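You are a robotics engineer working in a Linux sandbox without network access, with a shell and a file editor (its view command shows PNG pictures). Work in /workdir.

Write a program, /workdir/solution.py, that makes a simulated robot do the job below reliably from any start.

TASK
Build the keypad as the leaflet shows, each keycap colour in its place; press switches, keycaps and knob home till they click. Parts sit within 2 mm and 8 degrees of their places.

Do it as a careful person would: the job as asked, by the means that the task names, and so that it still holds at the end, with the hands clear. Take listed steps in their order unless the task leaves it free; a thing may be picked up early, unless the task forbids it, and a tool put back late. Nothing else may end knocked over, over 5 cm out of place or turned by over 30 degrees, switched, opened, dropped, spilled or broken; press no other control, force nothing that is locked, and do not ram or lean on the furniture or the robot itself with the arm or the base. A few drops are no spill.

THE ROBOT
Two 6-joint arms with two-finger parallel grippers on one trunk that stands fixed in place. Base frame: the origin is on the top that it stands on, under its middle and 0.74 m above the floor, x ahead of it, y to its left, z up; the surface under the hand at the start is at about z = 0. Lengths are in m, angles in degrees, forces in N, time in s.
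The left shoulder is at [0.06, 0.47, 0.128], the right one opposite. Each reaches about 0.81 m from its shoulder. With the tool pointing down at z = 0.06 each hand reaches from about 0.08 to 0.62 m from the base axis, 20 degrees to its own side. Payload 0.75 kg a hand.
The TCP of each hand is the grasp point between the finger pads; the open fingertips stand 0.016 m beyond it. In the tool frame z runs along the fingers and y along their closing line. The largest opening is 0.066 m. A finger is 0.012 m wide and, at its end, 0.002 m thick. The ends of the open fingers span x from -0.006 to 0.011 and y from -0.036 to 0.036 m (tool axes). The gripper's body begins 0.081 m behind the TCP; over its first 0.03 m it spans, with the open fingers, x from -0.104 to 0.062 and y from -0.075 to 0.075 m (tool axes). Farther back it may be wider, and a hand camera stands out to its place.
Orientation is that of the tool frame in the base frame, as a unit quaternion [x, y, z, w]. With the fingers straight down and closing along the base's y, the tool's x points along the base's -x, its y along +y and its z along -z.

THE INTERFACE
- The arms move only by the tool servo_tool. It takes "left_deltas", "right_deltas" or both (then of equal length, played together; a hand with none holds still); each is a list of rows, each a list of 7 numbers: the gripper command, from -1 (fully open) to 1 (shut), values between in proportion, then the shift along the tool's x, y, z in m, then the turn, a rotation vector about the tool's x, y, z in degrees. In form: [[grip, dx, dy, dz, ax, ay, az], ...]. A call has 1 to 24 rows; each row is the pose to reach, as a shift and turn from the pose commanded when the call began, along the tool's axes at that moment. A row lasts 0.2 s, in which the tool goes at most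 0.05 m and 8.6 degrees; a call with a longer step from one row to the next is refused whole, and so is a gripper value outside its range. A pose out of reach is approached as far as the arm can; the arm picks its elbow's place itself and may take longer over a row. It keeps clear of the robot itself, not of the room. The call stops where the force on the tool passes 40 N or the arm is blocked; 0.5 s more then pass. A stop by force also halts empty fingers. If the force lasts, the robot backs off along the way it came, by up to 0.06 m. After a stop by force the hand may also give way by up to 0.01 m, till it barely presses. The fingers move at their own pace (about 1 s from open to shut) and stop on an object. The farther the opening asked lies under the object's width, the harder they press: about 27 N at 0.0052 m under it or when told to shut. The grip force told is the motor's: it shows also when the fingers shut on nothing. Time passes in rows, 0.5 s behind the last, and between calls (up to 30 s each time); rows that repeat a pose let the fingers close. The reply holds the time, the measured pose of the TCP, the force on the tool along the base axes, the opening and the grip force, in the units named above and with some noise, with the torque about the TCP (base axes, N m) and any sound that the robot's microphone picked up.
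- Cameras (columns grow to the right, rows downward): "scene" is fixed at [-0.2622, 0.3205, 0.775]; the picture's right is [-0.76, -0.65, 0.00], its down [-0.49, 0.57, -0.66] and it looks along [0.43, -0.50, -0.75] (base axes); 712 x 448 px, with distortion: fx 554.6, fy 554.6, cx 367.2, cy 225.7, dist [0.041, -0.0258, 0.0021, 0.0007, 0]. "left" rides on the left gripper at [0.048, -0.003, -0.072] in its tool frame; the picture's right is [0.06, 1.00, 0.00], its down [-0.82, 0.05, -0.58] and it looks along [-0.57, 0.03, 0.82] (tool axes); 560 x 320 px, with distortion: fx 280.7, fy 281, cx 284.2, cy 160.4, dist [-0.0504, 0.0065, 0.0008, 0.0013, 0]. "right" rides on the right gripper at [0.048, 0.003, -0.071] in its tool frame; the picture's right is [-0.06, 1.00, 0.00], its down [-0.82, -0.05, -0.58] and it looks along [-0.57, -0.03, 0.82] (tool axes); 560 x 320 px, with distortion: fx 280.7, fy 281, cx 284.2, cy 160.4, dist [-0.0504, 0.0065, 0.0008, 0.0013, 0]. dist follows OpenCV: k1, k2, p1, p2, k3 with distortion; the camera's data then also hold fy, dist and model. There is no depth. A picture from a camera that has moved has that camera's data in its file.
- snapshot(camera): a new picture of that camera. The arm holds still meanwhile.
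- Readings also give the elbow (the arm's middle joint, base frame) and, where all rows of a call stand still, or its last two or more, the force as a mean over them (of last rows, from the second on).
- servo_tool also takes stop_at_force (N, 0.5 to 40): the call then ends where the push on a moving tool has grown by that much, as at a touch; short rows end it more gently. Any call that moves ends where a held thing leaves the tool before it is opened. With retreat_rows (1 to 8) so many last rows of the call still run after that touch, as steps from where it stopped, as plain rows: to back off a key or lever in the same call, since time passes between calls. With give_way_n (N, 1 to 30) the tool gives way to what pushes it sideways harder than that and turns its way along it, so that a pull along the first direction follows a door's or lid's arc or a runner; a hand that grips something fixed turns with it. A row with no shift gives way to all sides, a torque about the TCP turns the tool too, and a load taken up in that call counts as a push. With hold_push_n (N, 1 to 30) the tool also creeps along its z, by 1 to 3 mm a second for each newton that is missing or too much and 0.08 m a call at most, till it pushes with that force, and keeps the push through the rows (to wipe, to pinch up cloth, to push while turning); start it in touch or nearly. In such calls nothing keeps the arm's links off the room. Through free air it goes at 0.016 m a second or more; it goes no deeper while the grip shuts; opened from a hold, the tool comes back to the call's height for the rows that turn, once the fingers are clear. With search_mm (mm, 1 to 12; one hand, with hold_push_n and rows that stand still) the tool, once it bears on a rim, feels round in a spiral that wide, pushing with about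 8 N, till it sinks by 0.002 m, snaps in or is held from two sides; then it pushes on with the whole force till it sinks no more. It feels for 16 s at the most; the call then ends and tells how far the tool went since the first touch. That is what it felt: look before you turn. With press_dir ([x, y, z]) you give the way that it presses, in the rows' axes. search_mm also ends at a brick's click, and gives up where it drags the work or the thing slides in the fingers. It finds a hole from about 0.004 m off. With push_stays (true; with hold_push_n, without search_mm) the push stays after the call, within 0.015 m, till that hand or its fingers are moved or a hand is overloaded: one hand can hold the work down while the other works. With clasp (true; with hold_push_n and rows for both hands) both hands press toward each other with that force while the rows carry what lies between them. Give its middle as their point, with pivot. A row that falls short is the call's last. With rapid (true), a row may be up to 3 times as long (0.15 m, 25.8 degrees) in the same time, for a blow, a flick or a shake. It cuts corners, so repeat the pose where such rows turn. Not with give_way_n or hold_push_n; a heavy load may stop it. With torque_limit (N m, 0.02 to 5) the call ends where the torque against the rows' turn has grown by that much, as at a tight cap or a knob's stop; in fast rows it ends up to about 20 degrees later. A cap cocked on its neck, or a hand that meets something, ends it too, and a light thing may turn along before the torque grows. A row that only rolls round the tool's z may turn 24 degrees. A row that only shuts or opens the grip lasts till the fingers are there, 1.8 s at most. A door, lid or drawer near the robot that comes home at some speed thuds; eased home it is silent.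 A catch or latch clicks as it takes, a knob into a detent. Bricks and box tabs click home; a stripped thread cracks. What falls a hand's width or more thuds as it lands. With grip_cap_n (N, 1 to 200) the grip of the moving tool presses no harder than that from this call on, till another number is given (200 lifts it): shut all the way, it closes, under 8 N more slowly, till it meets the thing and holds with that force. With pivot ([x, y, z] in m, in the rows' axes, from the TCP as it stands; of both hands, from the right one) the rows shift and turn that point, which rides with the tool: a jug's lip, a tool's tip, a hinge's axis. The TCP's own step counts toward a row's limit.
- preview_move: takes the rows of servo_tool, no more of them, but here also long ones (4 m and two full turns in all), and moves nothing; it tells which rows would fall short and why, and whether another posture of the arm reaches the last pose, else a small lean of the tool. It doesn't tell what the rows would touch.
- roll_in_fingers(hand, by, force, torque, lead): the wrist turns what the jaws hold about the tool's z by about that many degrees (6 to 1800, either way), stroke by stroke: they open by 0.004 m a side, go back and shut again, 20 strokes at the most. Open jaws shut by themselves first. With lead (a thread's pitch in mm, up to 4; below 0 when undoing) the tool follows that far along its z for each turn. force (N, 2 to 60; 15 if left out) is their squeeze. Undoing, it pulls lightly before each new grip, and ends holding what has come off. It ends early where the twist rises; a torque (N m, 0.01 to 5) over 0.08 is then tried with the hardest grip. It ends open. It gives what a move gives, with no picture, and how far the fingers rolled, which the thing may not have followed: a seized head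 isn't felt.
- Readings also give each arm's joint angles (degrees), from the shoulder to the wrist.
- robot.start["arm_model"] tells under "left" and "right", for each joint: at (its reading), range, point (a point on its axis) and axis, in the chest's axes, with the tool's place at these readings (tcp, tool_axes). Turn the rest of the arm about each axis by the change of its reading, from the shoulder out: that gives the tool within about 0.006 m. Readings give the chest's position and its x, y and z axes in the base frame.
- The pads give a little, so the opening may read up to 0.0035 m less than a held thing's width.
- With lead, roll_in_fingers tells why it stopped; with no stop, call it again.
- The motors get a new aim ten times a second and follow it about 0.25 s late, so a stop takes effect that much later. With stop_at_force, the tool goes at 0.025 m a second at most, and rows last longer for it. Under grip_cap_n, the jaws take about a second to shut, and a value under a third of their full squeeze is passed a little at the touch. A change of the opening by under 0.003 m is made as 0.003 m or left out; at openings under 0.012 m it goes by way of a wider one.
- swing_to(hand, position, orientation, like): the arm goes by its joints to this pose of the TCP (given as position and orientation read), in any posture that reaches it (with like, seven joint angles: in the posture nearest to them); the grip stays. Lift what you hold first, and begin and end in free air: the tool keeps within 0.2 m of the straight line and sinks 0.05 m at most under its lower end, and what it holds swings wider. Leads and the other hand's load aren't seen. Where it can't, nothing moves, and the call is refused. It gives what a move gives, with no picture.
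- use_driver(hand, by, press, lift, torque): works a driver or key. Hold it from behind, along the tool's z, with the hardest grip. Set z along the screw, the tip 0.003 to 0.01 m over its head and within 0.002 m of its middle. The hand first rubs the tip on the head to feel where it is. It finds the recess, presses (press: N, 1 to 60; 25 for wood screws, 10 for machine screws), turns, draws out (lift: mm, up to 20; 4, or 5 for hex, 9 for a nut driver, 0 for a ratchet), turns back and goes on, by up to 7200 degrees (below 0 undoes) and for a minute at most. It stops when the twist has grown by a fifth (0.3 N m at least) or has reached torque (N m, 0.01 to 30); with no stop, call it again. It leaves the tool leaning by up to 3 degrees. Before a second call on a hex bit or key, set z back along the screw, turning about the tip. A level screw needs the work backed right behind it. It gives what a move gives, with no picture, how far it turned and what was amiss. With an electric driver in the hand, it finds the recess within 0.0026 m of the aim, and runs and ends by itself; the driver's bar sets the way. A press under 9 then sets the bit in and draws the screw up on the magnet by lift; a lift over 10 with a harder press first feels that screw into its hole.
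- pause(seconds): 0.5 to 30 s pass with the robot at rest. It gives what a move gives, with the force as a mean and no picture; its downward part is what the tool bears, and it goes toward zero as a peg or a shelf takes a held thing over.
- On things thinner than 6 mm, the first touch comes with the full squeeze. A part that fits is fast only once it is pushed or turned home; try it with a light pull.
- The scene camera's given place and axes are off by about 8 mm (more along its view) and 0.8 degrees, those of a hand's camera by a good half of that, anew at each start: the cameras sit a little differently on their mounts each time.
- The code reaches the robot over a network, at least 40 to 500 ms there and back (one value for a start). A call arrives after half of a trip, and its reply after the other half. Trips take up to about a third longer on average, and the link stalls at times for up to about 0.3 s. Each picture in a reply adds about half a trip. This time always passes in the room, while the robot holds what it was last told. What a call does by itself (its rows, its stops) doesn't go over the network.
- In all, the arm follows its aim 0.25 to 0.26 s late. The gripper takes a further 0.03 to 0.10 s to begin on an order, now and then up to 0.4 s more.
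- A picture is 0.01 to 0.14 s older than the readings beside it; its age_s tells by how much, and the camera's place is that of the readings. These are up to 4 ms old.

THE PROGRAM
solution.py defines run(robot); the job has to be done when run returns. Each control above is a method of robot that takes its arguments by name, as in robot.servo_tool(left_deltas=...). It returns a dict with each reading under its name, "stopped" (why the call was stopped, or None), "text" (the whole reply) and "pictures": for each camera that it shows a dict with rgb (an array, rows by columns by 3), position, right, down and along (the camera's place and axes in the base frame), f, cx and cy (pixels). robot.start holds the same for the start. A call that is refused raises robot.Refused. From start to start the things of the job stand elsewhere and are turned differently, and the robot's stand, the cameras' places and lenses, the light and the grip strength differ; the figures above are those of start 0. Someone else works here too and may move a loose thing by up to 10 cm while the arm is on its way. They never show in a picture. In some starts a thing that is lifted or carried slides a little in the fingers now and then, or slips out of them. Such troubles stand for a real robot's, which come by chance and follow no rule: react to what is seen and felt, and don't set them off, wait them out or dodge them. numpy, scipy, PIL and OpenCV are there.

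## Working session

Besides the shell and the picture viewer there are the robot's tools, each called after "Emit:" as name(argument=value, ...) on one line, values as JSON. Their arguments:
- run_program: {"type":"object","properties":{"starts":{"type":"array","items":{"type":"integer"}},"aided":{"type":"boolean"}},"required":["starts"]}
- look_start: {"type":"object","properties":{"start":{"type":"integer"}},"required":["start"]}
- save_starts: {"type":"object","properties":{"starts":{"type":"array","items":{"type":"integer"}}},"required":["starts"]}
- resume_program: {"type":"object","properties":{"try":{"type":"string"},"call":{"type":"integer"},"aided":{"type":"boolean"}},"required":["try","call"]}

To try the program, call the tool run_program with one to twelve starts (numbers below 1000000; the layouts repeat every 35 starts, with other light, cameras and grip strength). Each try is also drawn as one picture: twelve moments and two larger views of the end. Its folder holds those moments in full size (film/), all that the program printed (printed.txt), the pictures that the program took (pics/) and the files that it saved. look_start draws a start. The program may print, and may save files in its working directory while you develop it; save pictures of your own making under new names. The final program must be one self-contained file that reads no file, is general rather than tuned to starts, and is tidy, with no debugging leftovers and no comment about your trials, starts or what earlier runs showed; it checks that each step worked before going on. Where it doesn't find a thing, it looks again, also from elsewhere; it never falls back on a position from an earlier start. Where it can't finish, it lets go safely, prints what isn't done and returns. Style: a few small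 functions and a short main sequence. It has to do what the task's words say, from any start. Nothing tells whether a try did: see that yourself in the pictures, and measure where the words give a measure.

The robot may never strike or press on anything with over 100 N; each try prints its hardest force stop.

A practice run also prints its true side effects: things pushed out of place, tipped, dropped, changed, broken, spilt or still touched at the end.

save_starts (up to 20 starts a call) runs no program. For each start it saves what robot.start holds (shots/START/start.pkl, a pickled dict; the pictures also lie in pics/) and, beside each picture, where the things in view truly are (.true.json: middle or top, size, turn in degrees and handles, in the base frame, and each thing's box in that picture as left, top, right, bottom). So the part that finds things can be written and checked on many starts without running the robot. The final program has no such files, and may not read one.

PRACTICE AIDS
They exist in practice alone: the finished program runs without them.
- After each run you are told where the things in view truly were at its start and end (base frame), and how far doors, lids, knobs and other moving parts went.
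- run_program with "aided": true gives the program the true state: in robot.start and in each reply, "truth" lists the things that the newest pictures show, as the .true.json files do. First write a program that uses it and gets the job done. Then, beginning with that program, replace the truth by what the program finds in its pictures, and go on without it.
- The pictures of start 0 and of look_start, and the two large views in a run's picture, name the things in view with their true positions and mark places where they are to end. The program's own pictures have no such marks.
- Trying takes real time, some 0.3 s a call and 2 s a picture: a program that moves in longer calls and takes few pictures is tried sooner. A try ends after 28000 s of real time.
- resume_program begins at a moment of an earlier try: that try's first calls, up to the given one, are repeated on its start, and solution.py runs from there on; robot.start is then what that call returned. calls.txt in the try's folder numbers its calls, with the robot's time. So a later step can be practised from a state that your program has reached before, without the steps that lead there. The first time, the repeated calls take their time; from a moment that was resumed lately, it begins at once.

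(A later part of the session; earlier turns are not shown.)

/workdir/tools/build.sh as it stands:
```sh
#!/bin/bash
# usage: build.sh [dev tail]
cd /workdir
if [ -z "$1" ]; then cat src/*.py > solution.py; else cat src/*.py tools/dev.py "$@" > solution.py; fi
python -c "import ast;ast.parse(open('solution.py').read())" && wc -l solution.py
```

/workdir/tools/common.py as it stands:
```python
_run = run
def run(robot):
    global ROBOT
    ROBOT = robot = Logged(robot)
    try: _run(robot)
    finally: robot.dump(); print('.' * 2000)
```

```bash
cd /workdir && cat src/40_arm.py src/50_room.py src/55_finding.py
```

```text
# ---------------------------------------------------------------- the arms

OPENING = 0.066


class Blocked(Exception):
    """An arm could not get to where it was sent."""


class Arm:
    """One arm. Poses are true ones; joint angles are those that the motors read."""

    ROW_SHIFT, ROW_TURN, MOST_ROWS = 0.035, 8.0 * DEG, 24
    OFFSETS = np.array([1.2, 1.2, 1.2, 2.0, 2.0, 2.5]) * DEG
    FLEX = np.array([3.0, 2.0, 1.0]) * DEG
    MOUNT = spread(4, 6, 0.5, 0.5)
    STIFFNESS = np.array([56, 345, 295, 13, 48, 13.5])

    def __init__(self, robot, side, estimate):
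        self.robot, self.side, self.estimate = robot, side, estimate
        self.outward = 1 if side == "left" else -1
        self.shoulder = np.array([0.06, 0.47 * self.outward, 0.128])
        self.index = estimate.add(np.r_[self.OFFSETS, self.FLEX, self.MOUNT])
        self.learnt_lag = np.zeros((2, 6))
        self.grip, self.q, self.clicks, self.upset = -1.0, None, 0, True
        self.read(robot.start)
        self.command = self.q
        self.given_mount = inverse(forward(self.shoulder, self.q)) @ camera_pose(robot.start["pictures"][side])
        self.mount_readings = []

    # what the readings mean

    def errors(self, q, state=None):
        own = (self.estimate.mean if state is None else state)[self.index]
        fore = np.sin(q[1] + q[2])
        loads = (0.3 * (np.sin(q[1] + 0.2) + fore) - 0.35, fore - 0.95, np.sin(q[1] + q[2] + q[4]))
        return own[:6] + np.insert(own[6:9] * loads, (0, 2, 3), 0)

    def tool(self, q=None, state=None):
        q = self.q if q is None else q
        return forward(self.shoulder, q + self.errors(q, state))

    def mount(self, state=None):
        return self.given_mount @ from_twist((self.estimate.mean if state is None else state)[self.index[9:]])

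    def camera(self, q, state=None):
        return self.tool(q, state) @ self.mount(state)

    def joints_for(self, tool):
        q = backward(self.shoulder, tool)
        return q - self.errors(q - self.errors(q))

    def read(self, reply):
        side = self.side
        tool = pose(reply[side + "_position"], Rotation.from_quat(reply[side + "_orientation"]).as_matrix())
        mirror = np.where([1, 0, 0, 1, 0, 1], -self.outward, 1)
        q = fused_joints(self.shoulder, mirror * np.radians(np.delete(reply[side + "_joint angles"], 2)), tool)
        if self.q is not None:
            moved = min(np.abs(q - self.q)[:5].max(), 0.6) + 0.1 * abs(q[5] - self.q[5])
            self.estimate.blur(self.index[:6], np.full(6, 0.1 * DEG * np.sqrt(moved)))
        self.q, self.width = q, reply[side + "_gripper_width"]
        self.force = np.array(reply[side + "_wrist_force"])
        self.clicks += "heard: snap" in reply["text"]

    def snapshot(self):
        """A picture; its camera's place is read back into joint angles by the usual offset between the two."""
        reply = self.robot.snapshot(camera=self.side)
        picture, self.clicks = reply["pictures"][self.side], self.clicks + ("heard: snap" in reply["text"])
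        tool = camera_pose(picture) @ inverse(self.given_mount)
        self.mount_readings.append(to_twist(inverse(forward(self.shoulder, self.q)) @ tool))
        self.q = backward(self.shoulder, tool @ inverse(from_twist(np.median(self.mount_readings, axis=0))))
        return Shot(self, picture)

    def look(self):
        shot = self.snapshot()
        shot.cover_fingers()
        return shot

    # moving

    def lag(self, q, direction):
        """How far each joint stays from its command after turning in a direction (+1, -1, or 0 at rest)."""
        reach = 0.3 * (np.sin(q[1] + 0.2) + np.sin(q[1] + q[2]))
        usual = np.array([[-0.22, 1.7 * reach - 0.75, -0.3, -0.3, -0.3, -0.3], [0.25, 4.8 * reach, 0.8, 0.3, 0.35, 0.3]])
        forth, back = usual * DEG + self.learnt_lag
        return (forth + back + direction * (forth - back)) / 2

    def rows(self, commands):
        back = inverse(forward(self.shoulder, self.command))
        twists = [to_twist(back @ forward(self.shoulder, q)) for q in commands]
        return [[self.grip, *twist[:3].tolist(), *np.degrees(twist[3:]).tolist()] for twist in twists]

    def send(self, commands, **options):
        """Plays joint commands, one a row; gives the last reply."""
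        for first in range(0, len(commands), self.MOST_ROWS):
            batch = commands[first:first + self.MOST_ROWS]
            reply = self.robot.servo_tool(**{self.side + "_deltas": self.rows(batch)}, **options)
            self.read(reply)
            self.command = batch[-1]
            if reply["stopped"] or "out of reach" in reply["text"]:
                self.command, self.upset = self.q, True
                break
        return reply

    def can_reach(self, tool):
        """Asks the robot whether it would let the tool come down to a pose."""
        above, near, there = (self.joints_for(raised(tool, height)) for height in (0.12, 0.03, -0.003))
        rows = self.rows([*np.linspace(self.command, above, 7)[1:], near, there])
        short = re.search(r"fall short: row ([\d, ]+)", self.robot.preview_move(**{self.side + "_deltas": rows})["text"])
        return not short or max(map(int, re.findall(r"\d+", short[1]))) < len(rows) - 1

    def steps(self, start, end, shift):
        """Joint angles from start to end, in steps that fit a row."""
        marks = [forward(self.shoulder, q) for q in np.linspace(start, end, 5)]
        twists = np.array([to_twist(inverse(a) @ b) for a, b in zip(marks, marks[1:])])
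        need = max(np.linalg.norm(twists[:, :3], axis=1).max() / shift, np.linalg.norm(twists[:, 3:], axis=1).max() / self.ROW_TURN)
        return list(np.linspace(start, end, int(4.2 * need) + 2)[1:])

    def follow(self, route, shift=ROW_SHIFT, **options):
        """Goes through joint angles, leading each joint by its friction, and eases into the last."""
        path = [self.q]
        for goal in route:
            path += self.steps(path[-1], goal, shift)
        path[-1:] = [path[-2] + (path[-1] - path[-2]) * share for share in (0.6, 0.9, 1.0)]
        direction, commands, anchor = np.zeros(6), [self.command], self.q
        for q in path[1:]:
            turned = np.abs(q - anchor) > 0.03 * DEG
            direction, anchor = np.where(turned, np.sign(q - anchor), direction), np.where(turned, q, anchor)
            commands += self.steps(commands[-1], q - self.lag(q, direction), 0.047)
        reply = self.send(commands[1:], **options)
        if not reply["stopped"] and not options:
            self.learn_lag(direction, np.abs(path[-1] - path[0]), self.q - path[-1])
        return reply

    def learn_lag(self, direction, travel, miss):
        gain = np.where(travel > 0.3 * DEG, 0.7, 0.4) * (np.abs(miss) < 1.5 * DEG)
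        self.learnt_lag += gain * miss * np.array([np.where(direction == sign, 1, 0.25) for sign in (1, -1)])

    def move(self, tool, shift=0.012, **options):
        """A short, straight move."""
        return self.follow([self.joints_for(tool)], shift, **options)

    def lower(self, by):
        """Lowers the command without turning it, which the motors follow most smoothly, and dwells there."""
        start = forward(self.shoulder, self.command)
        self.send([backward(self.shoulder, raised(start, -depth)) for depth in np.r_[np.linspace(0, by, 7)[1:], by, by, by]])

    def relax(self):
        """Commands the place where the arm is, so that it pushes on nothing."""
        self.send(self.steps(self.command, self.q - self.lag(self.q, 0), 0.01))

    def press(self, most):
        """Pushes straight down on what the hand touches, harder and harder, until it clicks or with that many newtons."""
        clicks, start = self.clicks, self.command
        push = forward(self.shoulder, self.q)[:3, :3].T @ (0, 0, -1)
        give = jacobian(self.shoulder, self.q).T @ np.r_[push, np.cross(TIPS, push)] / self.STIFFNESS
        for force in range(5, most + 1, 5):
            rows = self.steps(self.command, start + force * give, 0.004)
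            reply = self.send(rows + rows[-1:] * 2)
            note("  push", force, self.force, reply["stopped"])
            if reply["stopped"] or self.clicks > clicks or np.linalg.norm(self.force) > 31:
                break
        self.relax()

    def set_opening(self, width):
        self.grip = float(np.clip(1 - 2 * width / OPENING, -1, 1))

    def open_to(self, width):
        self.set_opening(width)
        return self.send([self.command])

    def resync(self):
        """After a stop the robot's commanded pose is unknown; in free air, this sets it anew."""
        tool = forward(self.shoulder, self.command)
        quaternion = Rotation.from_matrix(tool[:3, :3]).as_quat()
        try:
            self.read(self.robot.swing_to(hand=self.side, position=tool[:3, 3].tolist(), orientation=quaternion.tolist()))
        except self.robot.Refused:
            self.command = self.q
        self.upset = False

    def calibrate_mount(self):
        """Finds where the camera truly sits, from the look of the fingers."""
        fingers = Thing(self.estimate, None)
        fingers.put(np.eye(4), np.zeros(6), holder=self)
        for width in (0.02, 0.044, OPENING):
            self.open_to(width)
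            fingers.shape = fingers_shape(self.width)
            fingers.observe(self.snapshot(), tries=40)


# ---------------------------------------------------------------- keeping clear

CRUISE = 0.058
BODY = np.array([(x, side * y, z) for side in (-1, 1) for x, y, z in (
    (-104, 22, -85), (-65, 22, -85), (-104, 22, -125), (62, 20, -68), (62, 20, -110), (25, 75, -81), (-25, 75, -81),
    (25, 40, -81), (-25, 40, -81), (25, 75, -111), (-25, 75, -111), (35, 35, -200), (-35, 35, -200))]) * MM
FINGER_POINTS = np.array([(x, side * y, z) for side in (-1, 1) for low, high, back, z in (
    (-3, 9, 2.5, 16), (-6, 10, 6, 8), (-8, 11, 9, 1), (-11, 13, 13, -8), (-14, 14, 17, -16), (-17, 15, 27, -29), (-20, 15, 38, -42))
    for x in (low, (low + high) / 2, high) for y in (0.01, back)]) * MM
LEAFLET_LEAN, LEAFLET_WIDTH, LEAFLET_HEIGHT = 27 * DEG, 0.42, 0.265


def tips_at(point, yaw, tilt=0.0):
    """The tool pose that has the fingertips at a point."""
    return pointing_down(point, yaw, tilt) @ pose(-TIPS)


def lifted(tool, height):
    return raised(tool, max(0.0, height - apply(tool, TIPS)[2]))


def hand_points(tool, opening):
    return apply(tool, np.r_[BODY, FINGER_POINTS + np.sign(FINGER_POINTS) * (0, opening / 2, 0)])


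def before_leaflet(points, half_width):
    """How far points keep from a leaflet, in the frame of the middle of its foot."""
    x, y, z = points.T
    return np.max([z * np.sin(LEAFLET_LEAN) - x * np.cos(LEAFLET_LEAN), z - LEAFLET_HEIGHT, np.abs(y) - half_width], axis=0).min()


class Room:
    """What the arms must keep clear of: their own bases, the mast, the wall, the leaflets and the table."""

    MOST_SWING = 75.5 * DEG
    BERTH = 0.03

    def __init__(self):
        self.wall = -0.6
        self.leaflets = [(flat(0.395, 0.0, 0.0), 0.6), (flat(0.415, 0.47, 0.0), 0.275)]

    def margin(self, arm, tool, opening, boxes=(), berth=BERTH):
        """Roughly how many metres a pose has to spare, also from boxes, with a berth around the arm itself."""
        q = arm.joints_for(tool)
        limits = min(self.MOST_SWING + arm.outward * q[0], (50 * DEG - arm.outward * q[0]) * 0.3, 0.1 * min(
            q[2] - 32 * DEG, 176 * DEG - q[2], 75 * DEG - abs(q[3]), q[4] - 15 * DEG, 123 * DEG - q[4], 170 * DEG - abs(q[5])))
        if limits < -0.002:
            return limits
        hand, upper_arm = hand_points(tool, opening), about_z(q[0]) @ about_y(q[1])[:, 2]
        offsets, body = hand - arm.shoulder, hand[:len(BODY)]
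        from_base = np.maximum(np.hypot(*offsets[:, :2].T) - 0.112 + 0.3 * hand[:, 2], hand[:, 2] - 0.085)
        from_arm = np.linalg.norm(offsets - np.outer(np.clip(offsets @ upper_arm, -0.04, 0.3), upper_arm), axis=1) - 0.035
        return min(
            limits, min(from_base.min(), from_arm.min()) - berth, body[:, 2].min() - 0.014,
            np.hypot(hand[:, 0] + 0.2 * hand[:, 2], hand[:, 1]).min() - 0.055,
            min(hand[:, 1].min(), arm.shoulder[1] + 0.3 * upper_arm[1] - 0.03) - self.wall - 0.007,
            *(before_leaflet(apply(inverse(foot), hand), half_width) - 0.006 for foot, half_width in self.leaflets),
            *(np.max(np.abs(apply(inverse(place), hand)) - size - 0.02 * (np.arange(len(hand)) < len(BODY))[:, None] * (1, 1, 0.3),
                     axis=1).min() - 0.002 for place, size in boxes))

    def strain(self, arm, tool, opening, boxes):
        """How awkward it is to come down to a pose; infinite if that can't be done."""
        spare = self.margin(arm, lifted(raised(tool, 0.03), CRUISE), opening, berth=0)
        if spare > 0:
            spare = min(spare, self.margin(arm, tool, opening, boxes, berth=0))
        if spare <= 0:
            return np.inf
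        q, cramped = arm.joints_for(tool), max(0, -self.margin(arm, tool, opening))
        return max(0, 60 * DEG - q[2]) + 0.5 * abs(q[3]) + 0.05 * abs(q[5]) + 100 * max(0, 0.004 - spare) + 15 * cramped

    def allows(self, arm, tool, opening):
        """Within the berth, the robot has the last word on whether it keeps clear of itself."""
        return self.margin(arm, tool, opening) > 0 or arm.can_reach(tool)

    def vantage(self, arm, point, distance, slant=0.0, yaw=None):
        """The pose from which the camera sees a point, as nearly as can be at that slant and facing that way."""
        choices = []
        for turn in np.arange(0, 360, 20) * DEG:
            for lean in np.array([0, 12, 24, 36, 48]) * DEG:
                tool = pointing_down(point - distance * about_z(turn) @ (np.sin(lean), 0, -np.cos(lean)), turn, lean - 25 * DEG)
                tool = lifted(tool @ pose(-arm.mount()[:3, 3]), CRUISE)
                if self.margin(arm, tool, OPENING) > 0.002:
                    wrong_way = 0.1 * np.abs(arm.joints_for(tool) - arm.q).max() if yaw is None else 1 - np.cos(turn - yaw)
                    choices.append((abs(lean - slant) + wrong_way, tool))
        return min(choices, key=lambda choice: choice[0], default=(0, None))[1]

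    def level_path(self, arm, corners, height):
        """Joint angles through the corners, with the fingertips nowhere under the height."""
        path = [corners[0]]
        for start, end in zip(corners, corners[1:]):
            count = 2 + int(np.abs(end - start)[:5].max() / (10 * DEG))
            path += [arm.joints_for(lifted(arm.tool(q), height)) for q in np.linspace(start, end, count)[1:]]
        return path

    def freest_path(self, arm, goal, height):
        """The way at that height, straight or by a detour, that stays clearest of everything."""
        start, end = (arm.joints_for(lifted(tool, height)) for tool in (arm.tool(), goal))
        ways, middle = [[start, end]], (start + end) / 2
        for reach in (0.33, 0.27, 0.4):
            point = arm.shoulder * (1, 1, 0) + about_z(middle[0]) @ (reach, 0, height + 0.02)
            detour = arm.joints_for(tips_at(point, middle[0]))
            ways.append([start, np.r_[detour[:5], middle[5]], end])
            ways.append([start, np.r_[start[0], detour[1:5], start[5]], np.r_[end[0], detour[1:5], end[5]], end])
        paths = [self.level_path(arm, way, height) for way in ways]
        return max(paths, key=lambda path: round(sum(min(0, self.margin(arm, arm.tool(q), arm.width) - 0.002) for q in path), 3))

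    def travel(self, arm, goal, height=CRUISE):
        """Rises, crosses and comes down to the goal; if something is in the way, once more higher up."""
        for height in (height, 0.13):
            path = self.freest_path(arm, goal, height)
            if arm.upset:
                arm.follow(path[:1])
                arm.resync()
            arm.follow(path + [arm.joints_for(goal)])
            if not arm.upset:
                return
        raise Blocked()


# ---------------------------------------------------------------- finding things

WORK_AREA = np.array([[-0.06, -0.60], [0.56, 0.34]])
HUES = {"red": 3, "yellow": 44, "green": 140, "blue": 222, "purple": 272}


class TopView:
    """A picture redrawn from straight above, true to scale for things of one height (mm)."""

    def __init__(self, shot, height, pitch):
        self.pitch = pitch
        x, y = np.meshgrid(*(np.arange(low, high, pitch * MM) for low, high in WORK_AREA.T))
        points = apply(inverse(shot.camera()), np.stack([x, y, np.full_like(x, height * MM)], axis=-1))
        pixels = shot.project(points)
        clear = shot.shows(pixels) & (points[..., 2] > 0.03) & (np.linalg.norm(points, axis=-1) < 0.45)
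        left, top, width, depth = cv2.boundingRect(clear.astype(np.uint8)) if clear.sum() > 100 else (0, 0, 9, 9)
        window = np.s_[top:top + depth, left:left + width]
        self.corner, self.size = WORK_AREA[0] + np.array([left, top]) * pitch * MM, (width, depth)
        self.maps = edge_maps(sample(shot.image, pixels[window]), clear[window])

    def matches(self, rings, yaws, least, apart):
        """The places where outlines lie on the picture's edges, best first."""
        shape, tables = Shape(outline(*rings), spacing=1.6 * self.pitch), []
        for yaw in yaws:
            points, along = shape.points @ about_z(yaw).T / (self.pitch * MM), shape.along @ about_z(yaw).T
            tables.append(shifted_scores(self.maps, points[:, :2], along[:, 1::-1] * (1, -1), 0, self.size) / len(points))
        scores, best = np.max(tables, axis=0), np.argmax(tables, axis=0)
        peaks = (scores > least) & (scores == cv2.dilate(scores, np.ones((int(apart / self.pitch),) * 2)))
        return [flat(*self.corner + np.array([u, v]) * self.pitch * MM, yaws[best[v, u]])
                for v, u in sorted(np.argwhere(peaks), key=lambda peak: -scores[tuple(peak)])]


def fit_at(shot, shape, place, doubt, tries=6):
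    return best_fit(shot, shape, inverse(shot.camera()) @ place, np.diag(doubt ** 2), tries)


def levelled(place):
    return flat(*place[:2, 3], heading(place))


def find_case(shot, shape):
    """How many edge points of the case a picture shows, and its place."""
    places = TopView(shot, PLATE, 2.5).matches([rectangle(132, 78, 0)], np.arange(0, 180, 3) * DEG, 0.1, 40)[:3]
    fits = [fit_at(shot, shape, place @ flat(0, 0, turn), spread(3, 8, 2.5, 2), 10) for place in places for turn in (0, np.pi)]
    return max([(fit.matched * (fit.support > 0.62), levelled(shot.camera() @ fit.view)) for fit in fits],
               key=lambda found: found[0], default=(0, None))


def colours_at(shot, view, points):
    """The colours of those points (mm) that the picture shows, if that is most of them."""
    pixels = shot.project(apply(view, points * MM))
    shown = shot.shows(pixels)
    return sample(shot.image, pixels[shown][None])[0].clip(1) if shown.mean() > 0.55 else np.full((1, 3), np.nan)


def part_name(shot, view, kind):
    """What the colours on its top say that a part of this kind is; None if they don't fit the kind."""
    top, radius = (16, 9) if kind is KNOB else (11, 5.2) if kind is SWITCH else (10, 6)
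    rim = np.median(colours_at(shot, view, circle(2 * radius, top)), axis=0)
    middle = np.mean(colours_at(shot, view, np.vstack([circle(size, top) for size in (2, 4, 6)])), axis=0)
    if np.isnan(rim + middle).any():
        return None
    hue, saturation, _ = cv2.cvtColor(np.float32([[rim / 255]]), cv2.COLOR_RGB2HSV)[0, 0]
    shade = min(HUES, key=lambda name: abs((hue - HUES[name] + 180) % 360 - 180)) if saturation > 0.33 else "white"
    red_middle, darker = middle[0] / middle[1] > 1.3 * rim[0] / rim[1], middle[0] / rim[0]
    if kind is KNOB:
        return "knob" if (shade == "yellow" or rim.min() > 170) and darker > 0.9 else None
    if kind is SWITCH:
        return "switch" if shade == "white" and red_middle else None
    marks = {"white": not red_middle and 0.65 < darker < 0.97, "yellow": darker < 0.92}
    return shade + " keycap" if marks.get(shade, middle.min() > 1.3 * rim.min()) else None


def find_parts(shot):
    """The parts that stand upright in a picture: name, kind, place and how well they fit."""
    top, quarter = TopView(shot, 11, 1.0), np.arange(0, 90, 10) * DEG
    for kind, rings, yaws in ((SWITCH, [square(14.4, 0), square(6.9, 0)], quarter), (CAP, [square(15.5, 0)], quarter),
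                              (KNOB, [circle(25.8, 0)], [0.0])):
        for place in top.matches(rings, yaws, 0.24, 25)[:15]:
            ray = place[:3, 3] + (0, 0, 11 * MM) - shot.camera()[:3, 3]
            place = pose(ray * (1, 1, 0) / ray[2] * (kind is KNOB) * 5 * MM) @ place
            if part_name(shot, inverse(shot.camera()) @ place, kind):
                fit = fit_at(shot, kind.shape, place, spread(1, 1.5, 0.3, 4), 3)
                name = part_name(shot, fit.view, kind)
                if name and fit.support > 0.5:
                    yield name, kind, levelled(shot.camera() @ fit.view), fit.support


def leaflet_outline(count):
    """Points along the foot and the sides of the leaflet, and the directions into the paper."""
    up, across = np.array([np.sin(LEAFLET_LEAN), 0, np.cos(LEAFLET_LEAN)]), np.array([0, 1, 0])
    shares = np.linspace(0.02, 0.98, count)[:, None]
    points = [across * LEAFLET_WIDTH * (shares - 0.5), *(side * across * LEAFLET_WIDTH / 2 + up * 0.25 * shares for side in (-1, 1))]
    return np.vstack(points), np.repeat([up, across, -across], count, axis=0)


def find_leaflet(shots):
    """The middle of the leaflet's foot: where paper begins along all its edges. None if it is not seen."""
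    points, inward = leaflet_outline(20)
    places = np.array([flat(x, y, yaw * DEG) for x in np.arange(0.38, 0.56, 0.004) for y in np.arange(-0.32, 0.1, 0.006)
                       for yaw in (-4.5, -3, -1.5, 0, 1.5, 3, 4.5)], np.float32)
    probes = np.c_[np.r_[points + 4 * MM * inward, points - 4 * MM * inward], np.ones(2 * len(points))].astype(np.float32)
    scores, counts = np.zeros((2, len(places), len(points)))
    for shot in shots:
        seen = np.swapaxes((inverse(shot.camera()).astype(np.float32) @ places @ probes.T)[:, :3], 1, 2)
        pixels = shot.project(seen)
        paper, beside = np.split(np.log(sample(shot.image[..., 2] + 10, pixels).clip(1)), 2, axis=1)
        both = np.logical_and(*np.split(shot.shows(pixels) & (seen[..., 2] > 0.03), 2, axis=1))
        scores, counts = scores + both * np.clip(paper - beside, -0.3, 0.3), counts + both
    scores = np.mean(scores / (counts + 0.5), axis=1)
    note("leaflet", scores.max(), places[scores.argmax()].astype(float))
    return places[scores.argmax()].astype(float) if scores.max() > 0.08 else None


def find_wall(shots):
    """The y of the wall on the right, a little beyond where the table's colour ends. None if it is not seen."""
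    x, y = np.meshgrid(np.arange(0.18, 0.5, 0.004), np.arange(-0.7, -0.55, 0.002))
    steps, counts = np.zeros((2, len(y) - 4))
    for shot in shots:
        points = apply(inverse(shot.camera()), np.stack([x, y, 0 * x], axis=-1))
        pixels = shot.project(points)
        colours, shown = np.log(sample(shot.image + 10, pixels).clip(1)), shot.shows(pixels) & (points[..., 2] > 0.03)
        warmth, both = colours[..., 0] - colours[..., 2], shown[4:] & shown[:-4]
        steps, counts = steps + np.sum(both * (warmth[4:] - warmth[:-4]), axis=1), counts + both.sum(axis=1)
    steps /= counts + 3
    note("wall", steps.max(), y[steps.argmax() + 2, 0] * 1000, counts[steps.argmax()])
    return y[steps.argmax() + 2, 0] - 0.02 if steps.max() > 0.15 else None
```

```bash
cd /workdir && cat src/60_bench.py src/70_job.py
```

```text
# ---------------------------------------------------------------- the bench

SPOTS = [(x, y) for x, way in ((0.40, 1), (0.25, -1), (0.10, 1)) for y in (-0.45, -0.25, -0.05, 0.15)[::way] if (x, y) != (0.10, -0.45)]
LOOKOUT = 0.25


class Lost(Exception):
    """A thing is not where it was known to be."""

    def __init__(self, thing):
        super().__init__()
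        self.thing = thing


class Stuck(Exception):
    """The job can't be taken further."""


class Part(Thing):
    TAKEN, CREPT, SLID = np.array([[1, 0.4, 1, 0.3, 0.5, 1], [0.15, 0.05, 0.15, 0, 0.15, 0.1],
                                   [3, 0.5, 3, 0.5, 10, 5]]) * np.repeat([MM, DEG], 3)

    def __init__(self, estimate, name, kind, place, trust):
        super().__init__(estimate, KEYCAPS.get(name, kind.shape))
        self.name, self.kind, self.trust = name, kind, trust
        self.size = np.array([kind.width / 2, kind.width / 2, kind.height]) * MM
        self.put(place, spread(5, 0.2, 0.1, 4))

    def check_hold(self, shot):
        """Finds how the part lies in the fingers: as before, or else where it has slid to."""
        self.estimate.blur(self.index, self.CREPT)
        before = self.place()
        fit = self.observe(shot, tries=2)
        if not fit:
            self.put(before, self.SLID, self.holder)
            fit = self.observe(shot, tries=60)
            note("SLID", fit and fit.support, inverse(before) @ self.place())
            if not fit:
                self.put(before, self.TAKEN, self.holder)
        note("hold", fit and fit.support, inverse(self.origin) @ self.place(), self.holder.width * 1000)


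class Bench:
    """The arms and the things on the table, as far as they are known."""

    def __init__(self, robot):
        self.estimate, self.room = Estimate(), Room()
        self.arms = [Arm(robot, side, self.estimate) for side in ("right", "left")]
        self.case, self.case_known = Thing(self.estimate, case_shape()), False
        self.parts, self.seated = [], []
        self.arm, self.calibrated = self.arms[0], []

    def boxes(self, but=None):
        """The room taken by the things that stand about, as places and half sizes."""
        found = [(self.case.place(), np.array([66, 39, PLATE]) * MM),
                 (self.case.place() @ in_case(SHAFT, 0), np.array([3, 3, 32]) * MM)]
        found += [(self.case.place() @ in_case(xy, part.kind.home), part.size) for part, xy in self.seated]
        return found + [(part.place(), part.size) for part in self.parts if part is not but and not part.holder]

    def held(self):
        return next((part for part in self.parts if part.holder), None)

    def forget(self, thing):
        if thing is self.case:
            self.case_known = False
        else:
            self.parts.remove(thing)

    def add_seated(self, part, xy):
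        self.parts.remove(part)
        self.seated.append((part, xy))
        self.case.shape = case_shape([(part.shape, (*xy, part.kind.home)) for part, xy in self.seated])

    # the arms

    def park(self, arm):
        self.room.travel(arm, pointing_down((0.33, 0.44 * arm.outward, 0.2), 0.0), height=0.12)

    def use(self, arm):
        """Makes an arm the working one; at its first use it is calibrated."""
        if arm is not self.arm:
            self.park(self.arm)
            self.arm = arm
        if arm not in self.calibrated:
            self.calibrated.append(arm)
            arm.calibrate_mount()
            if self.case_known and not self.study(self.case, 0.2, 5):
                raise Lost(self.case)

    # looking

    def look(self):
        """A picture in which the part in the hand, if any, is checked and then covered."""
        shot, part = self.arm.look(), self.held()
        if part:
            if self.arm.width < (part.kind.width - 6) * MM:
                raise Lost(part)
            part.check_hold(shot)
            shot.cover_solid(part.expected_in(shot)[0], np.vstack(part.shape.solids) * MM)
        return shot

    def look_from_above(self, xy, distance, slant=0.0, yaw=None):
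        tool = self.room.vantage(self.arm, np.r_[xy, 0.01], distance, slant, yaw)
        if tool is not None:
            self.room.travel(self.arm, tool)
        return self.look()

    def study(self, thing, distance, views):
        """Looks at a thing from several sides, which also calibrates the arm; tells whether it was there."""
        seen = 0
        for view in range(views):
            shot = self.look_from_above(thing.place()[:2, 3], distance, 24 * DEG, heading(self.arm.tool()) + np.pi + 1.3 * (view > 0))
            fit = thing.observe(shot, 0.6, tries=40)
            note("study", fit and fit.support, fit and fit.matched, self.estimate.mean[self.arm.index[:9]] / DEG)
            seen += fit is not None
            if view == 1 and not seen:
                break
        return seen > views / 2

    def look_at_case(self):
        """Follows the case, which a touch may have nudged."""
        shot = self.look()
        for nudge in (0.3, 4):
            self.estimate.blur(self.case.index, spread(nudge, 0, 0, 0.6 * nudge))
            fit = self.case.observe(shot, 0.55)
            if fit:
                note("case", fit.support, fit.matched, fit.twist[:3] / MM)
                return shot
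        raise Lost(self.case)

    def height_over_home(self, part, xy):
        """How many mm a part that has been let go in its place stands proud."""
        shot = self.look_at_case()
        fit = fit_at(shot, part.shape, self.case.place() @ in_case(xy, part.kind.home), spread(0.25, 2.5, 0.7, 1.5))
        note("gap", fit.support, fit.twist / np.repeat([MM, DEG], 3))
        if fit.support < 0.55:
            raise Lost(part)
        return fit.twist[2] / MM

    def cover_leaflets(self, shot):
        for foot, half_width in self.room.leaflets:
            if half_width < 0.3:
                board = np.array([(z * np.tan(LEAFLET_LEAN), y, z) for z in (0, LEAFLET_HEIGHT) for y in (-half_width, half_width)])
                shot.cover_solid(inverse(shot.camera()) @ foot, board, 1)

    def spot_case(self, shots, views):
        """Takes the likeliest case in these pictures, if a closer look bears it out."""
        found = sorted(((*find_case(shot, self.case.shape), shot) for shot in shots), key=lambda item: -item[0])
        for matched, place, shot in found[:3]:
            note("spot case", matched, place)
            if matched > 120 and not self.case_known:
                self.case.put(place, spread(25, 0.2, 0.05, 5))
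                self.case_known = bool(self.case.observe(shot, 0.6, tries=40)) and self.study(self.case, 0.17, views)

    def spot_parts(self, shots):
        """Adds the parts that these pictures show and that are not known yet."""
        sightings = []
        for shot in shots:
            shot.cover_solid(inverse(shot.camera()) @ self.case.place(), np.r_[rectangle(134, 80, 0), rectangle(134, 80, PLATE),
                                                                               rectangle(114, 60, 37)] * MM, 1)
            sightings += find_parts(shot)
        trusts = [sum(support for other, _, at, support in sightings if other == name and distance_between(at, place) < 0.012)
                  for name, _, place, _ in sightings]
        for trust, (name, kind, place, _) in sorted(zip(trusts, sightings), key=lambda item: -item[0] - item[1][3]):
            if all(part.holder or distance_between(part.place(), place) > 0.018 for part in self.parts):
                self.parts.append(Part(self.estimate, name, kind, place, trust))
                note("found", name, trust, place[:2, 3] * 1000)

    def survey(self):
        """Looks over the whole bench: for the case, which calibrates the arm, then for the leaflet and the parts."""
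        self.park(self.arms[1])
        self.use(self.arm)
        shots = [self.look_from_above(spot, LOOKOUT) for spot in SPOTS]
        self.spot_case(shots, 4)
        self.search(lambda: self.case_known, self.case.place()[:2, 3], "the keypad case")
        for shot in shots:
            self.case.observe(shot, 0.7)
        foot = find_leaflet(shots)
        if foot is not None:
            self.room.leaflets[0] = (foot, LEAFLET_WIDTH / 2 + 0.004)
        for shot in shots:
            self.cover_leaflets(shot)
        self.room.wall = find_wall(shots) or self.room.wall
        self.spot_parts(shots)

    def search(self, found, near, what):
        """Looks around, first near a place, then everywhere and from other sides, until a thing is found."""
        spots = sorted(SPOTS, key=lambda spot: np.linalg.norm(spot - near))
        views = [(near, LOOKOUT, 0.0, None)] + [(spot, LOOKOUT, 0.0, None) for spot in spots]
        views += [(spot + shift, 0.19, 24 * DEG, yaw) for shift, yaw in ((np.array([0.04, 0.07]), 2.5), (np.array([-0.03, -0.05]), -1.0))
                  for spot in spots]
        for view in views:
            if found():
                return
            if not self.held():
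                self.arm.set_opening(OPENING)
            shot = self.look_from_above(*view)
            self.cover_leaflets(shot)
            if self.case_known:
                self.spot_parts([shot])
            else:
                self.spot_case([shot], 2)
        if not found():
            raise Stuck(what + " was not found")


# ---------------------------------------------------------------- planning

# A grip is an arm and its tool's pose in the frame of the part.
Grip = namedtuple("Grip", "arm tool")
Choice = namedtuple("Choice", "cost turn skew")
TILTS = np.array([0, -8, 8, -15, 15, -22, 22, -29, 29, -35, 36, 43]) * DEG
SKEWS = np.array([-34, -25, -13, 13, 25, 34]) * DEG
RESTS = sorted(((x, y) for x in np.arange(0.19, 0.4, 0.04) for y in np.arange(-0.3, 0.11, 0.04)),
               key=lambda xy: np.hypot(xy[0] - 0.28, xy[1] + 0.12))


def grasp(kind, tilt):
    return tips_at((0, 0, (kind.grip + max(0, 5.5 * abs(np.sin(tilt)) - 1.5)) * MM), 0.0, tilt)


def tilt_of(tool):
    return np.arctan2(tool[0, 2], -tool[2, 2])


def opening(kind, skew=0.0):
    return (kind.width * (np.cos(skew) + abs(np.sin(skew))) + 11) * MM


class Planner:
    def __init__(self, bench):
        self.bench, self.room = bench, bench.room

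    def choose(self, grip, kind, place, but=None, skews=(0.0,)):
        """The easiest turn about the vertical for holding a part at a place; a skew takes it across its corners."""
        boxes, tilt = [box for box in self.bench.boxes(but) if distance_between(box[0], place) < 0.22], tilt_of(grip.tool)

        def pose_for(turn, skew):
            return grip.arm, place @ flat(0, 0, turn + skew) @ grip.tool, opening(kind, skew)

        choices = sorted(Choice(self.room.strain(*pose_for(turn, skew), boxes) + 2 * tilt ** 2 + max(0, tilt) + 3 * skew ** 2, turn, skew)
                         for turn in np.arange(kind.turns) * 2 * np.pi / kind.turns for skew in skews)
        possible = (choice for choice in choices[:5] if choice.cost < np.inf and self.room.allows(*pose_for(*choice[1:])))
        return next(possible, Choice(np.inf, 0.0, 0.0))

    def choose_seat(self, grip, kind, xy):
        return self.choose(grip, kind, self.bench.case.place() @ in_case(xy, min(kind.home + 3, kind.entered)))

    def takes(self, parts, grips, skews):
        """Ways to get one of these parts into a hand, by their grips: cost, part and choice."""
        ways = [[(self.choose(grip, part.kind, part.place(), part, skews), part) for part in parts] for grip in grips]
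        return [min(((choice.cost + 1 / part.trust + 0.4 * (grip.arm is not self.bench.arm), part, choice) for choice, part in way),
                    key=lambda take: take[0]) for grip, way in zip(grips, ways)]

    def rests(self, kind):
        """Free places on the table."""
        for x, y in RESTS:
            if all(np.max(np.abs(apply(inverse(place), (x, y, 0))) - size) > 0.028 for place, size in self.bench.boxes()):
                yield from (flat(x, y, yaw * DEG) for yaw in (0, 45)[:1 + (kind is not KNOB)])

    def plan(self, parts, xy, straight=True):
        """Which part to take and how, and where to rest it for another grip if it can't go straight in."""
        kind, held = parts[0].kind, self.bench.held()
        grips = [Grip(arm, grasp(kind, tilt)) for arm in self.bench.arms for tilt in TILTS]
        if held:
            takes = [(np.inf, None, None)] * len(grips) + [(0.0, held, None)]
            grips.append(Grip(held.holder, inverse(held.place())))
        else:
            takes = self.takes(parts, grips, (0.0,))
            if min(take[0] for take in takes) == np.inf and kind is not KNOB:
                takes, straight = self.takes(parts, grips, SKEWS), False
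        taking = np.array([take[0] for take in takes])
        seating = np.array([self.choose_seat(grip, kind, xy).cost for grip in grips])
        costs, best_rest, least = taking + (seating if straight else np.inf), None, taking.min() + seating.min()
        for rest in self.rests(kind):
            if costs.min() <= least + 2.5:
                break
            resting = np.array([self.choose(grip, kind, rest).cost for grip in grips])
            by_rest = taking + resting + (resting + seating)[:2 * len(TILTS)].min() + 1.5
            least += 0.1
            if by_rest.min() < costs.min():
                costs, best_rest = by_rest, rest
        if costs.min() == np.inf:
            raise Stuck("the " + parts[0].name + " or its place is out of reach")
        grip, (_, part, choice) = grips[costs.argmin()], takes[costs.argmin()]
        note("PLAN", part.name, grip.arm.side, tilt_of(grip.tool) / DEG, costs.min(), best_rest, choice and choice.skew / DEG)
        return part, grip, choice, best_rest


# ---------------------------------------------------------------- the job

HOVER = 47 * MM


class Job:
    def __init__(self, robot):
        self.bench = Bench(robot)
        self.room, self.case, self.planner = self.bench.room, self.bench.case, Planner(self.bench)
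        self.last_seen = np.array([0.25, -0.15])

    def line_up(self, arm, goal, within, weights=(1, 1, 0)):
        """Comes down to goal(0) until the fingertips land that near to it; gives how much too high they are."""
        lead = np.zeros(3)
        for attempt in range(6):
            arm.move(pose(lead) @ goal(5.5 * MM), 0.004)
            arm.move(pose(lead) @ goal(0), 0.0015)
            miss = apply(arm.tool(), TIPS) - apply(goal(0), TIPS)
            note("line", miss / MM)
            if np.linalg.norm(miss * weights) < within * (1 + 0.15 * attempt):
                break
            lead -= 0.4 * miss * weights
        return miss[2]

    def recognise(self, part):
        """What a close look says the part is; None if it is not seen."""
        shot = self.bench.look()
        fit = part.observe(shot, tries=30)
        note("confirm", fit and fit.support, fit and fit.twist[:3] / MM, fit and part_name(shot, fit.view, part.kind))
        return fit and part_name(shot, fit.view, part.kind)

    def pick(self, part, grip, choice):
        self.bench.use(grip.arm)
        arm, width = grip.arm, opening(part.kind, choice.skew)

        def goal(height):
            return raised(part.place() @ flat(0, 0, choice.turn + choice.skew) @ grip.tool, height + 0.6 * MM)

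        arm.set_opening(width + 0.008)
        self.room.travel(arm, lifted(goal(0), 0.05))
        names = [self.recognise(part)]
        arm.set_opening(width)
        if names[0]:
            arm.move(goal(0.02))
        elif self.bench.study(part, 0.15, 1):
            self.room.travel(arm, goal(0.02))
        else:
            raise Lost(part)
        if part.name not in names + [self.recognise(part)]:
            raise Lost(part)
        self.line_up(arm, goal, 1.5 * MM, (1, 1, 1))
        arm.open_to(0)
        note("grasp", inverse(goal(-0.6 * MM)) @ arm.tool(), arm.width * 1000)
        hold = inverse(grip.tool)
        hold[[0, 2], 3] = (inverse(arm.tool()) @ part.place())[[0, 2], 3]
        part.put(hold @ flat(0, 0, -choice.skew / 2), part.TAKEN + spread(2, 0, 0, 17) * abs(choice.skew) / SKEWS[-1], arm)
        arm.move(raised(arm.tool(), 0.02))
        self.bench.look()

    def let_go(self, part):
        arm = part.holder
        arm.relax()
        place = arm.tool() @ part.place()
        arm.open_to(arm.width + 0.0095)
        part.put(levelled(place), spread(2, 0.2, 0.1, 4))
        arm.move(raised(arm.tool(), 0.028))

    def put_down(self, part, rest):
        arm = part.holder
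        place = rest @ flat(0, 0, self.planner.choose(Grip(arm, inverse(part.place())), part.kind, rest).turn)
        self.room.travel(arm, raised(place @ inverse(part.place()), 0.03))
        self.bench.look()
        arm.move(raised(place @ inverse(part.place()), 0.006))
        arm.lower((arm.tool() @ part.place())[2, 3] + 3 * MM)
        note("rest", arm.tool() @ part.place(), arm.force)
        self.let_go(part)

    def insert(self, part, xy, turn):
        """Sets the held part into its place and presses it as far as the grip allows; tells whether it went in."""
        arm, kind, clicks, aim = part.holder, part.kind, part.holder.clicks, np.zeros(2)

        def goal(height):
            place = self.case.place() @ in_case(xy, kind.mouth, turn) @ pose((*aim, 0))
            return raised(place @ inverse(part.place()), height + 2.5 * MM)

        def foot():
            self.bench.look_at_case()
            return (inverse(self.case.place() @ in_case(xy, 0, turn)) @ arm.tool() @ part.place())[:3, 3] / MM

        self.room.travel(arm, goal(HOVER - (kind.mouth + 2.5) * MM))
        foot()
        for _ in range(6):
            if self.room.margin(arm, goal(0), arm.width, berth=0) < -0.004:
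                break
            arm.move(goal(5.5 * MM), 0.006)
            foot()
            arm.lower(self.line_up(arm, goal, kind.within * MM) + (kind.mouth - kind.entered + 6) * MM)
            *miss, depth = foot()
            note("down", np.r_[miss, depth], arm.force, arm.clicks - clicks)
            if arm.clicks == clicks and (depth < kind.entered or np.hypot(*miss) < kind.within + 0.3):
                arm.press(kind.press)
                *miss, depth = foot()
                note("pressed", arm.clicks - clicks, np.r_[miss, depth])
            if arm.clicks > clicks or depth < kind.entered - 0.3 or kind is CAP and np.hypot(*miss) < 0.6:
                return True
            arm.relax()
            aim = 0.5 * aim - 0.35 * np.clip(miss, -1, 1) * MM
        arm.move(lifted(arm.tool(), CRUISE))
        return False

    def tap(self, arm, kind, xy, turn, tilt):
        """Presses a part home with the tips of the shut fingers."""
        clicks, lowest_corner = arm.clicks, np.sign(tilt + 0.1) * 2.5 * MM

        def goal(height):
            top = self.case.place() @ in_case(xy, kind.home + kind.height + 3.5, turn)
            return raised(top @ tips_at((0, 0, 0), 0.0, tilt) @ pose((-lowest_corner, 0, 0)), height)

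        arm.open_to(0)
        arm.lower(self.line_up(arm, goal, 1 * MM) + 4.5 * MM)
        if arm.clicks == clicks:
            arm.press(35)
        note("tapped", arm.clicks - clicks, inverse(goal(-2.5 * MM)) @ arm.tool())
        arm.relax()
        arm.move(raised(arm.tool(), 0.02))
        arm.open_to(opening(kind))

    def seat(self, part, xy):
        """Puts the held part in and sees to it that it is home; tells whether that worked."""
        grip, clicks = Grip(part.holder, inverse(part.place())), part.holder.clicks
        turn = self.planner.choose_seat(grip, part.kind, xy).turn
        if not self.insert(part, xy, turn):
            return False
        self.let_go(part)
        for taps in range(3):
            proud = self.bench.height_over_home(part, xy)
            if proud < (1.3 if grip.arm.clicks > clicks else 0.7 if taps else -np.inf):
                break
            self.tap(grip.arm, part.kind, xy, turn, tilt_of(grip.tool))
        self.bench.add_seated(part, xy)
        note("SEATED", part.name, grip.arm.clicks - clicks)
        return True

    def fit_part(self, name, xy):
        """One step of the leaflet: finds, takes and seats a part, and starts anew where something is not as expected."""
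        bench, straight = self.bench, True

        def candidates():
            return [bench.held()] if bench.held() else [part for part in bench.parts if part.name == name]

        for _ in range(14):
            try:
                bench.search(lambda: bench.case_known, self.case.place()[:2, 3], "the keypad case")
                bench.search(candidates, self.last_seen, "the " + name)
                if not bench.held() and bench.arm.width > 0.04:
                    bench.arm.open_to(0.03)
                part, grip, choice, rest = self.planner.plan(candidates(), xy, straight)
                if not part.holder:
                    self.last_seen = part.place()[:2, 3]
                    self.pick(part, grip, choice)
                if rest is not None:
                    self.put_down(part, rest)
                elif self.seat(part, xy):
                    return
                straight = rest is not None
            except Lost as lost:
                note("LOST", getattr(lost.thing, "name", "case"))
                bench.forget(lost.thing)
                straight = True
            except Blocked:
                note("BLOCKED")
        raise Stuck("the " + name + " would not go in")


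def run(robot):
    job, done = Job(robot), 0
    try:
        job.bench.survey()
        for name, xy in STEPS:
            job.fit_part(name, xy)
            done += 1
    except Stuck as reason:
        print("Stopped:", reason, "- not done:", ", ".join(name for name, _ in STEPS[done:]))
    job.bench.park(job.bench.arm)
```

```bash
cd /workdir && tools/build.sh tools/common.py && cat tools/sum.py && cat tools/clk.py
```

```text
1463 solution.py
# compact summary of runs
import sys,glob,re
for run in sys.argv[1:]:
  for d in sorted(glob.glob(f'/workdir/runs/{run}*') if '_' not in run else glob.glob(f'/workdir/runs/{run}')):
    out=[];cur=''
    for l in open(d+'/printed.txt'):
        w=l.split()
        if len(w)<3 or not w[0].isdigit():
            if l.strip('.\n '): out.append(cur); cur=''; out.append(l.strip()[:150])
            continue
        k=w[2]
        if k=='PLAN':
            m=re.search(r'PLAN (.*) (right|left) (\S+) (\S+) (\S+)',l); cur+=' <%s %s%s%d%s'%(w[0],m[1][:3],'' if m[2]=='right' else 'L',float(m[3]),'' if m[5]=='None' else '>')
        elif k=='line': cur+="'"
        elif k=='down': cur+='d'
        elif k=='pressed': cur+='p'
        elif k=='tapped': cur+='T'
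        elif k=='SLID': cur+='s'
        elif k=='SEATED': cur+='=%s'%w[-1]
        elif k=='study': cur+='o' if w[3]!='None' else 'x'
        elif k=='hold' and w[3]=='None': cur+='?'
        elif k=='found': cur+='+'
        elif k.isupper(): cur+=' %s(%s@%s)'%(k,' '.join(w[3:5]),w[0])
    print(d.split('/')[-1],' '.join(out),cur)
import sys,glob,re,numpy as np
np.set_printoptions(suppress=True,linewidth=200,precision=2)
R={}
for run in sys.argv[1:]:
  for d in sorted(glob.glob(f'/workdir/runs/{run}*')):
    for l in open(d+'/printed.txt'):
        m=re.search(r'PLAN (.*) (right|left) (\S+)',l)
        if m: kind=m[1].split()[-1]; tilt=float(m[3])
        m=re.search(r'grasp \[(.*?)\].*\] (\S+)',l)
        if m: g=np.array(m[1].split(),float); w=float(m[2])
        m=re.search(r'pressed 1 \[(.*)\]',l)
        if m: R.setdefault(kind,[]).append([int(d.split('start')[1]),tilt,*np.array(m[1].split(),float),g[2],w])
for k,v in R.items():
    v=np.array(v); print(k,len(v),'mean',v[:,2:5].mean(0),'sd',v[:,2:5].std(0))
    if len(v)<30: print(v)
```

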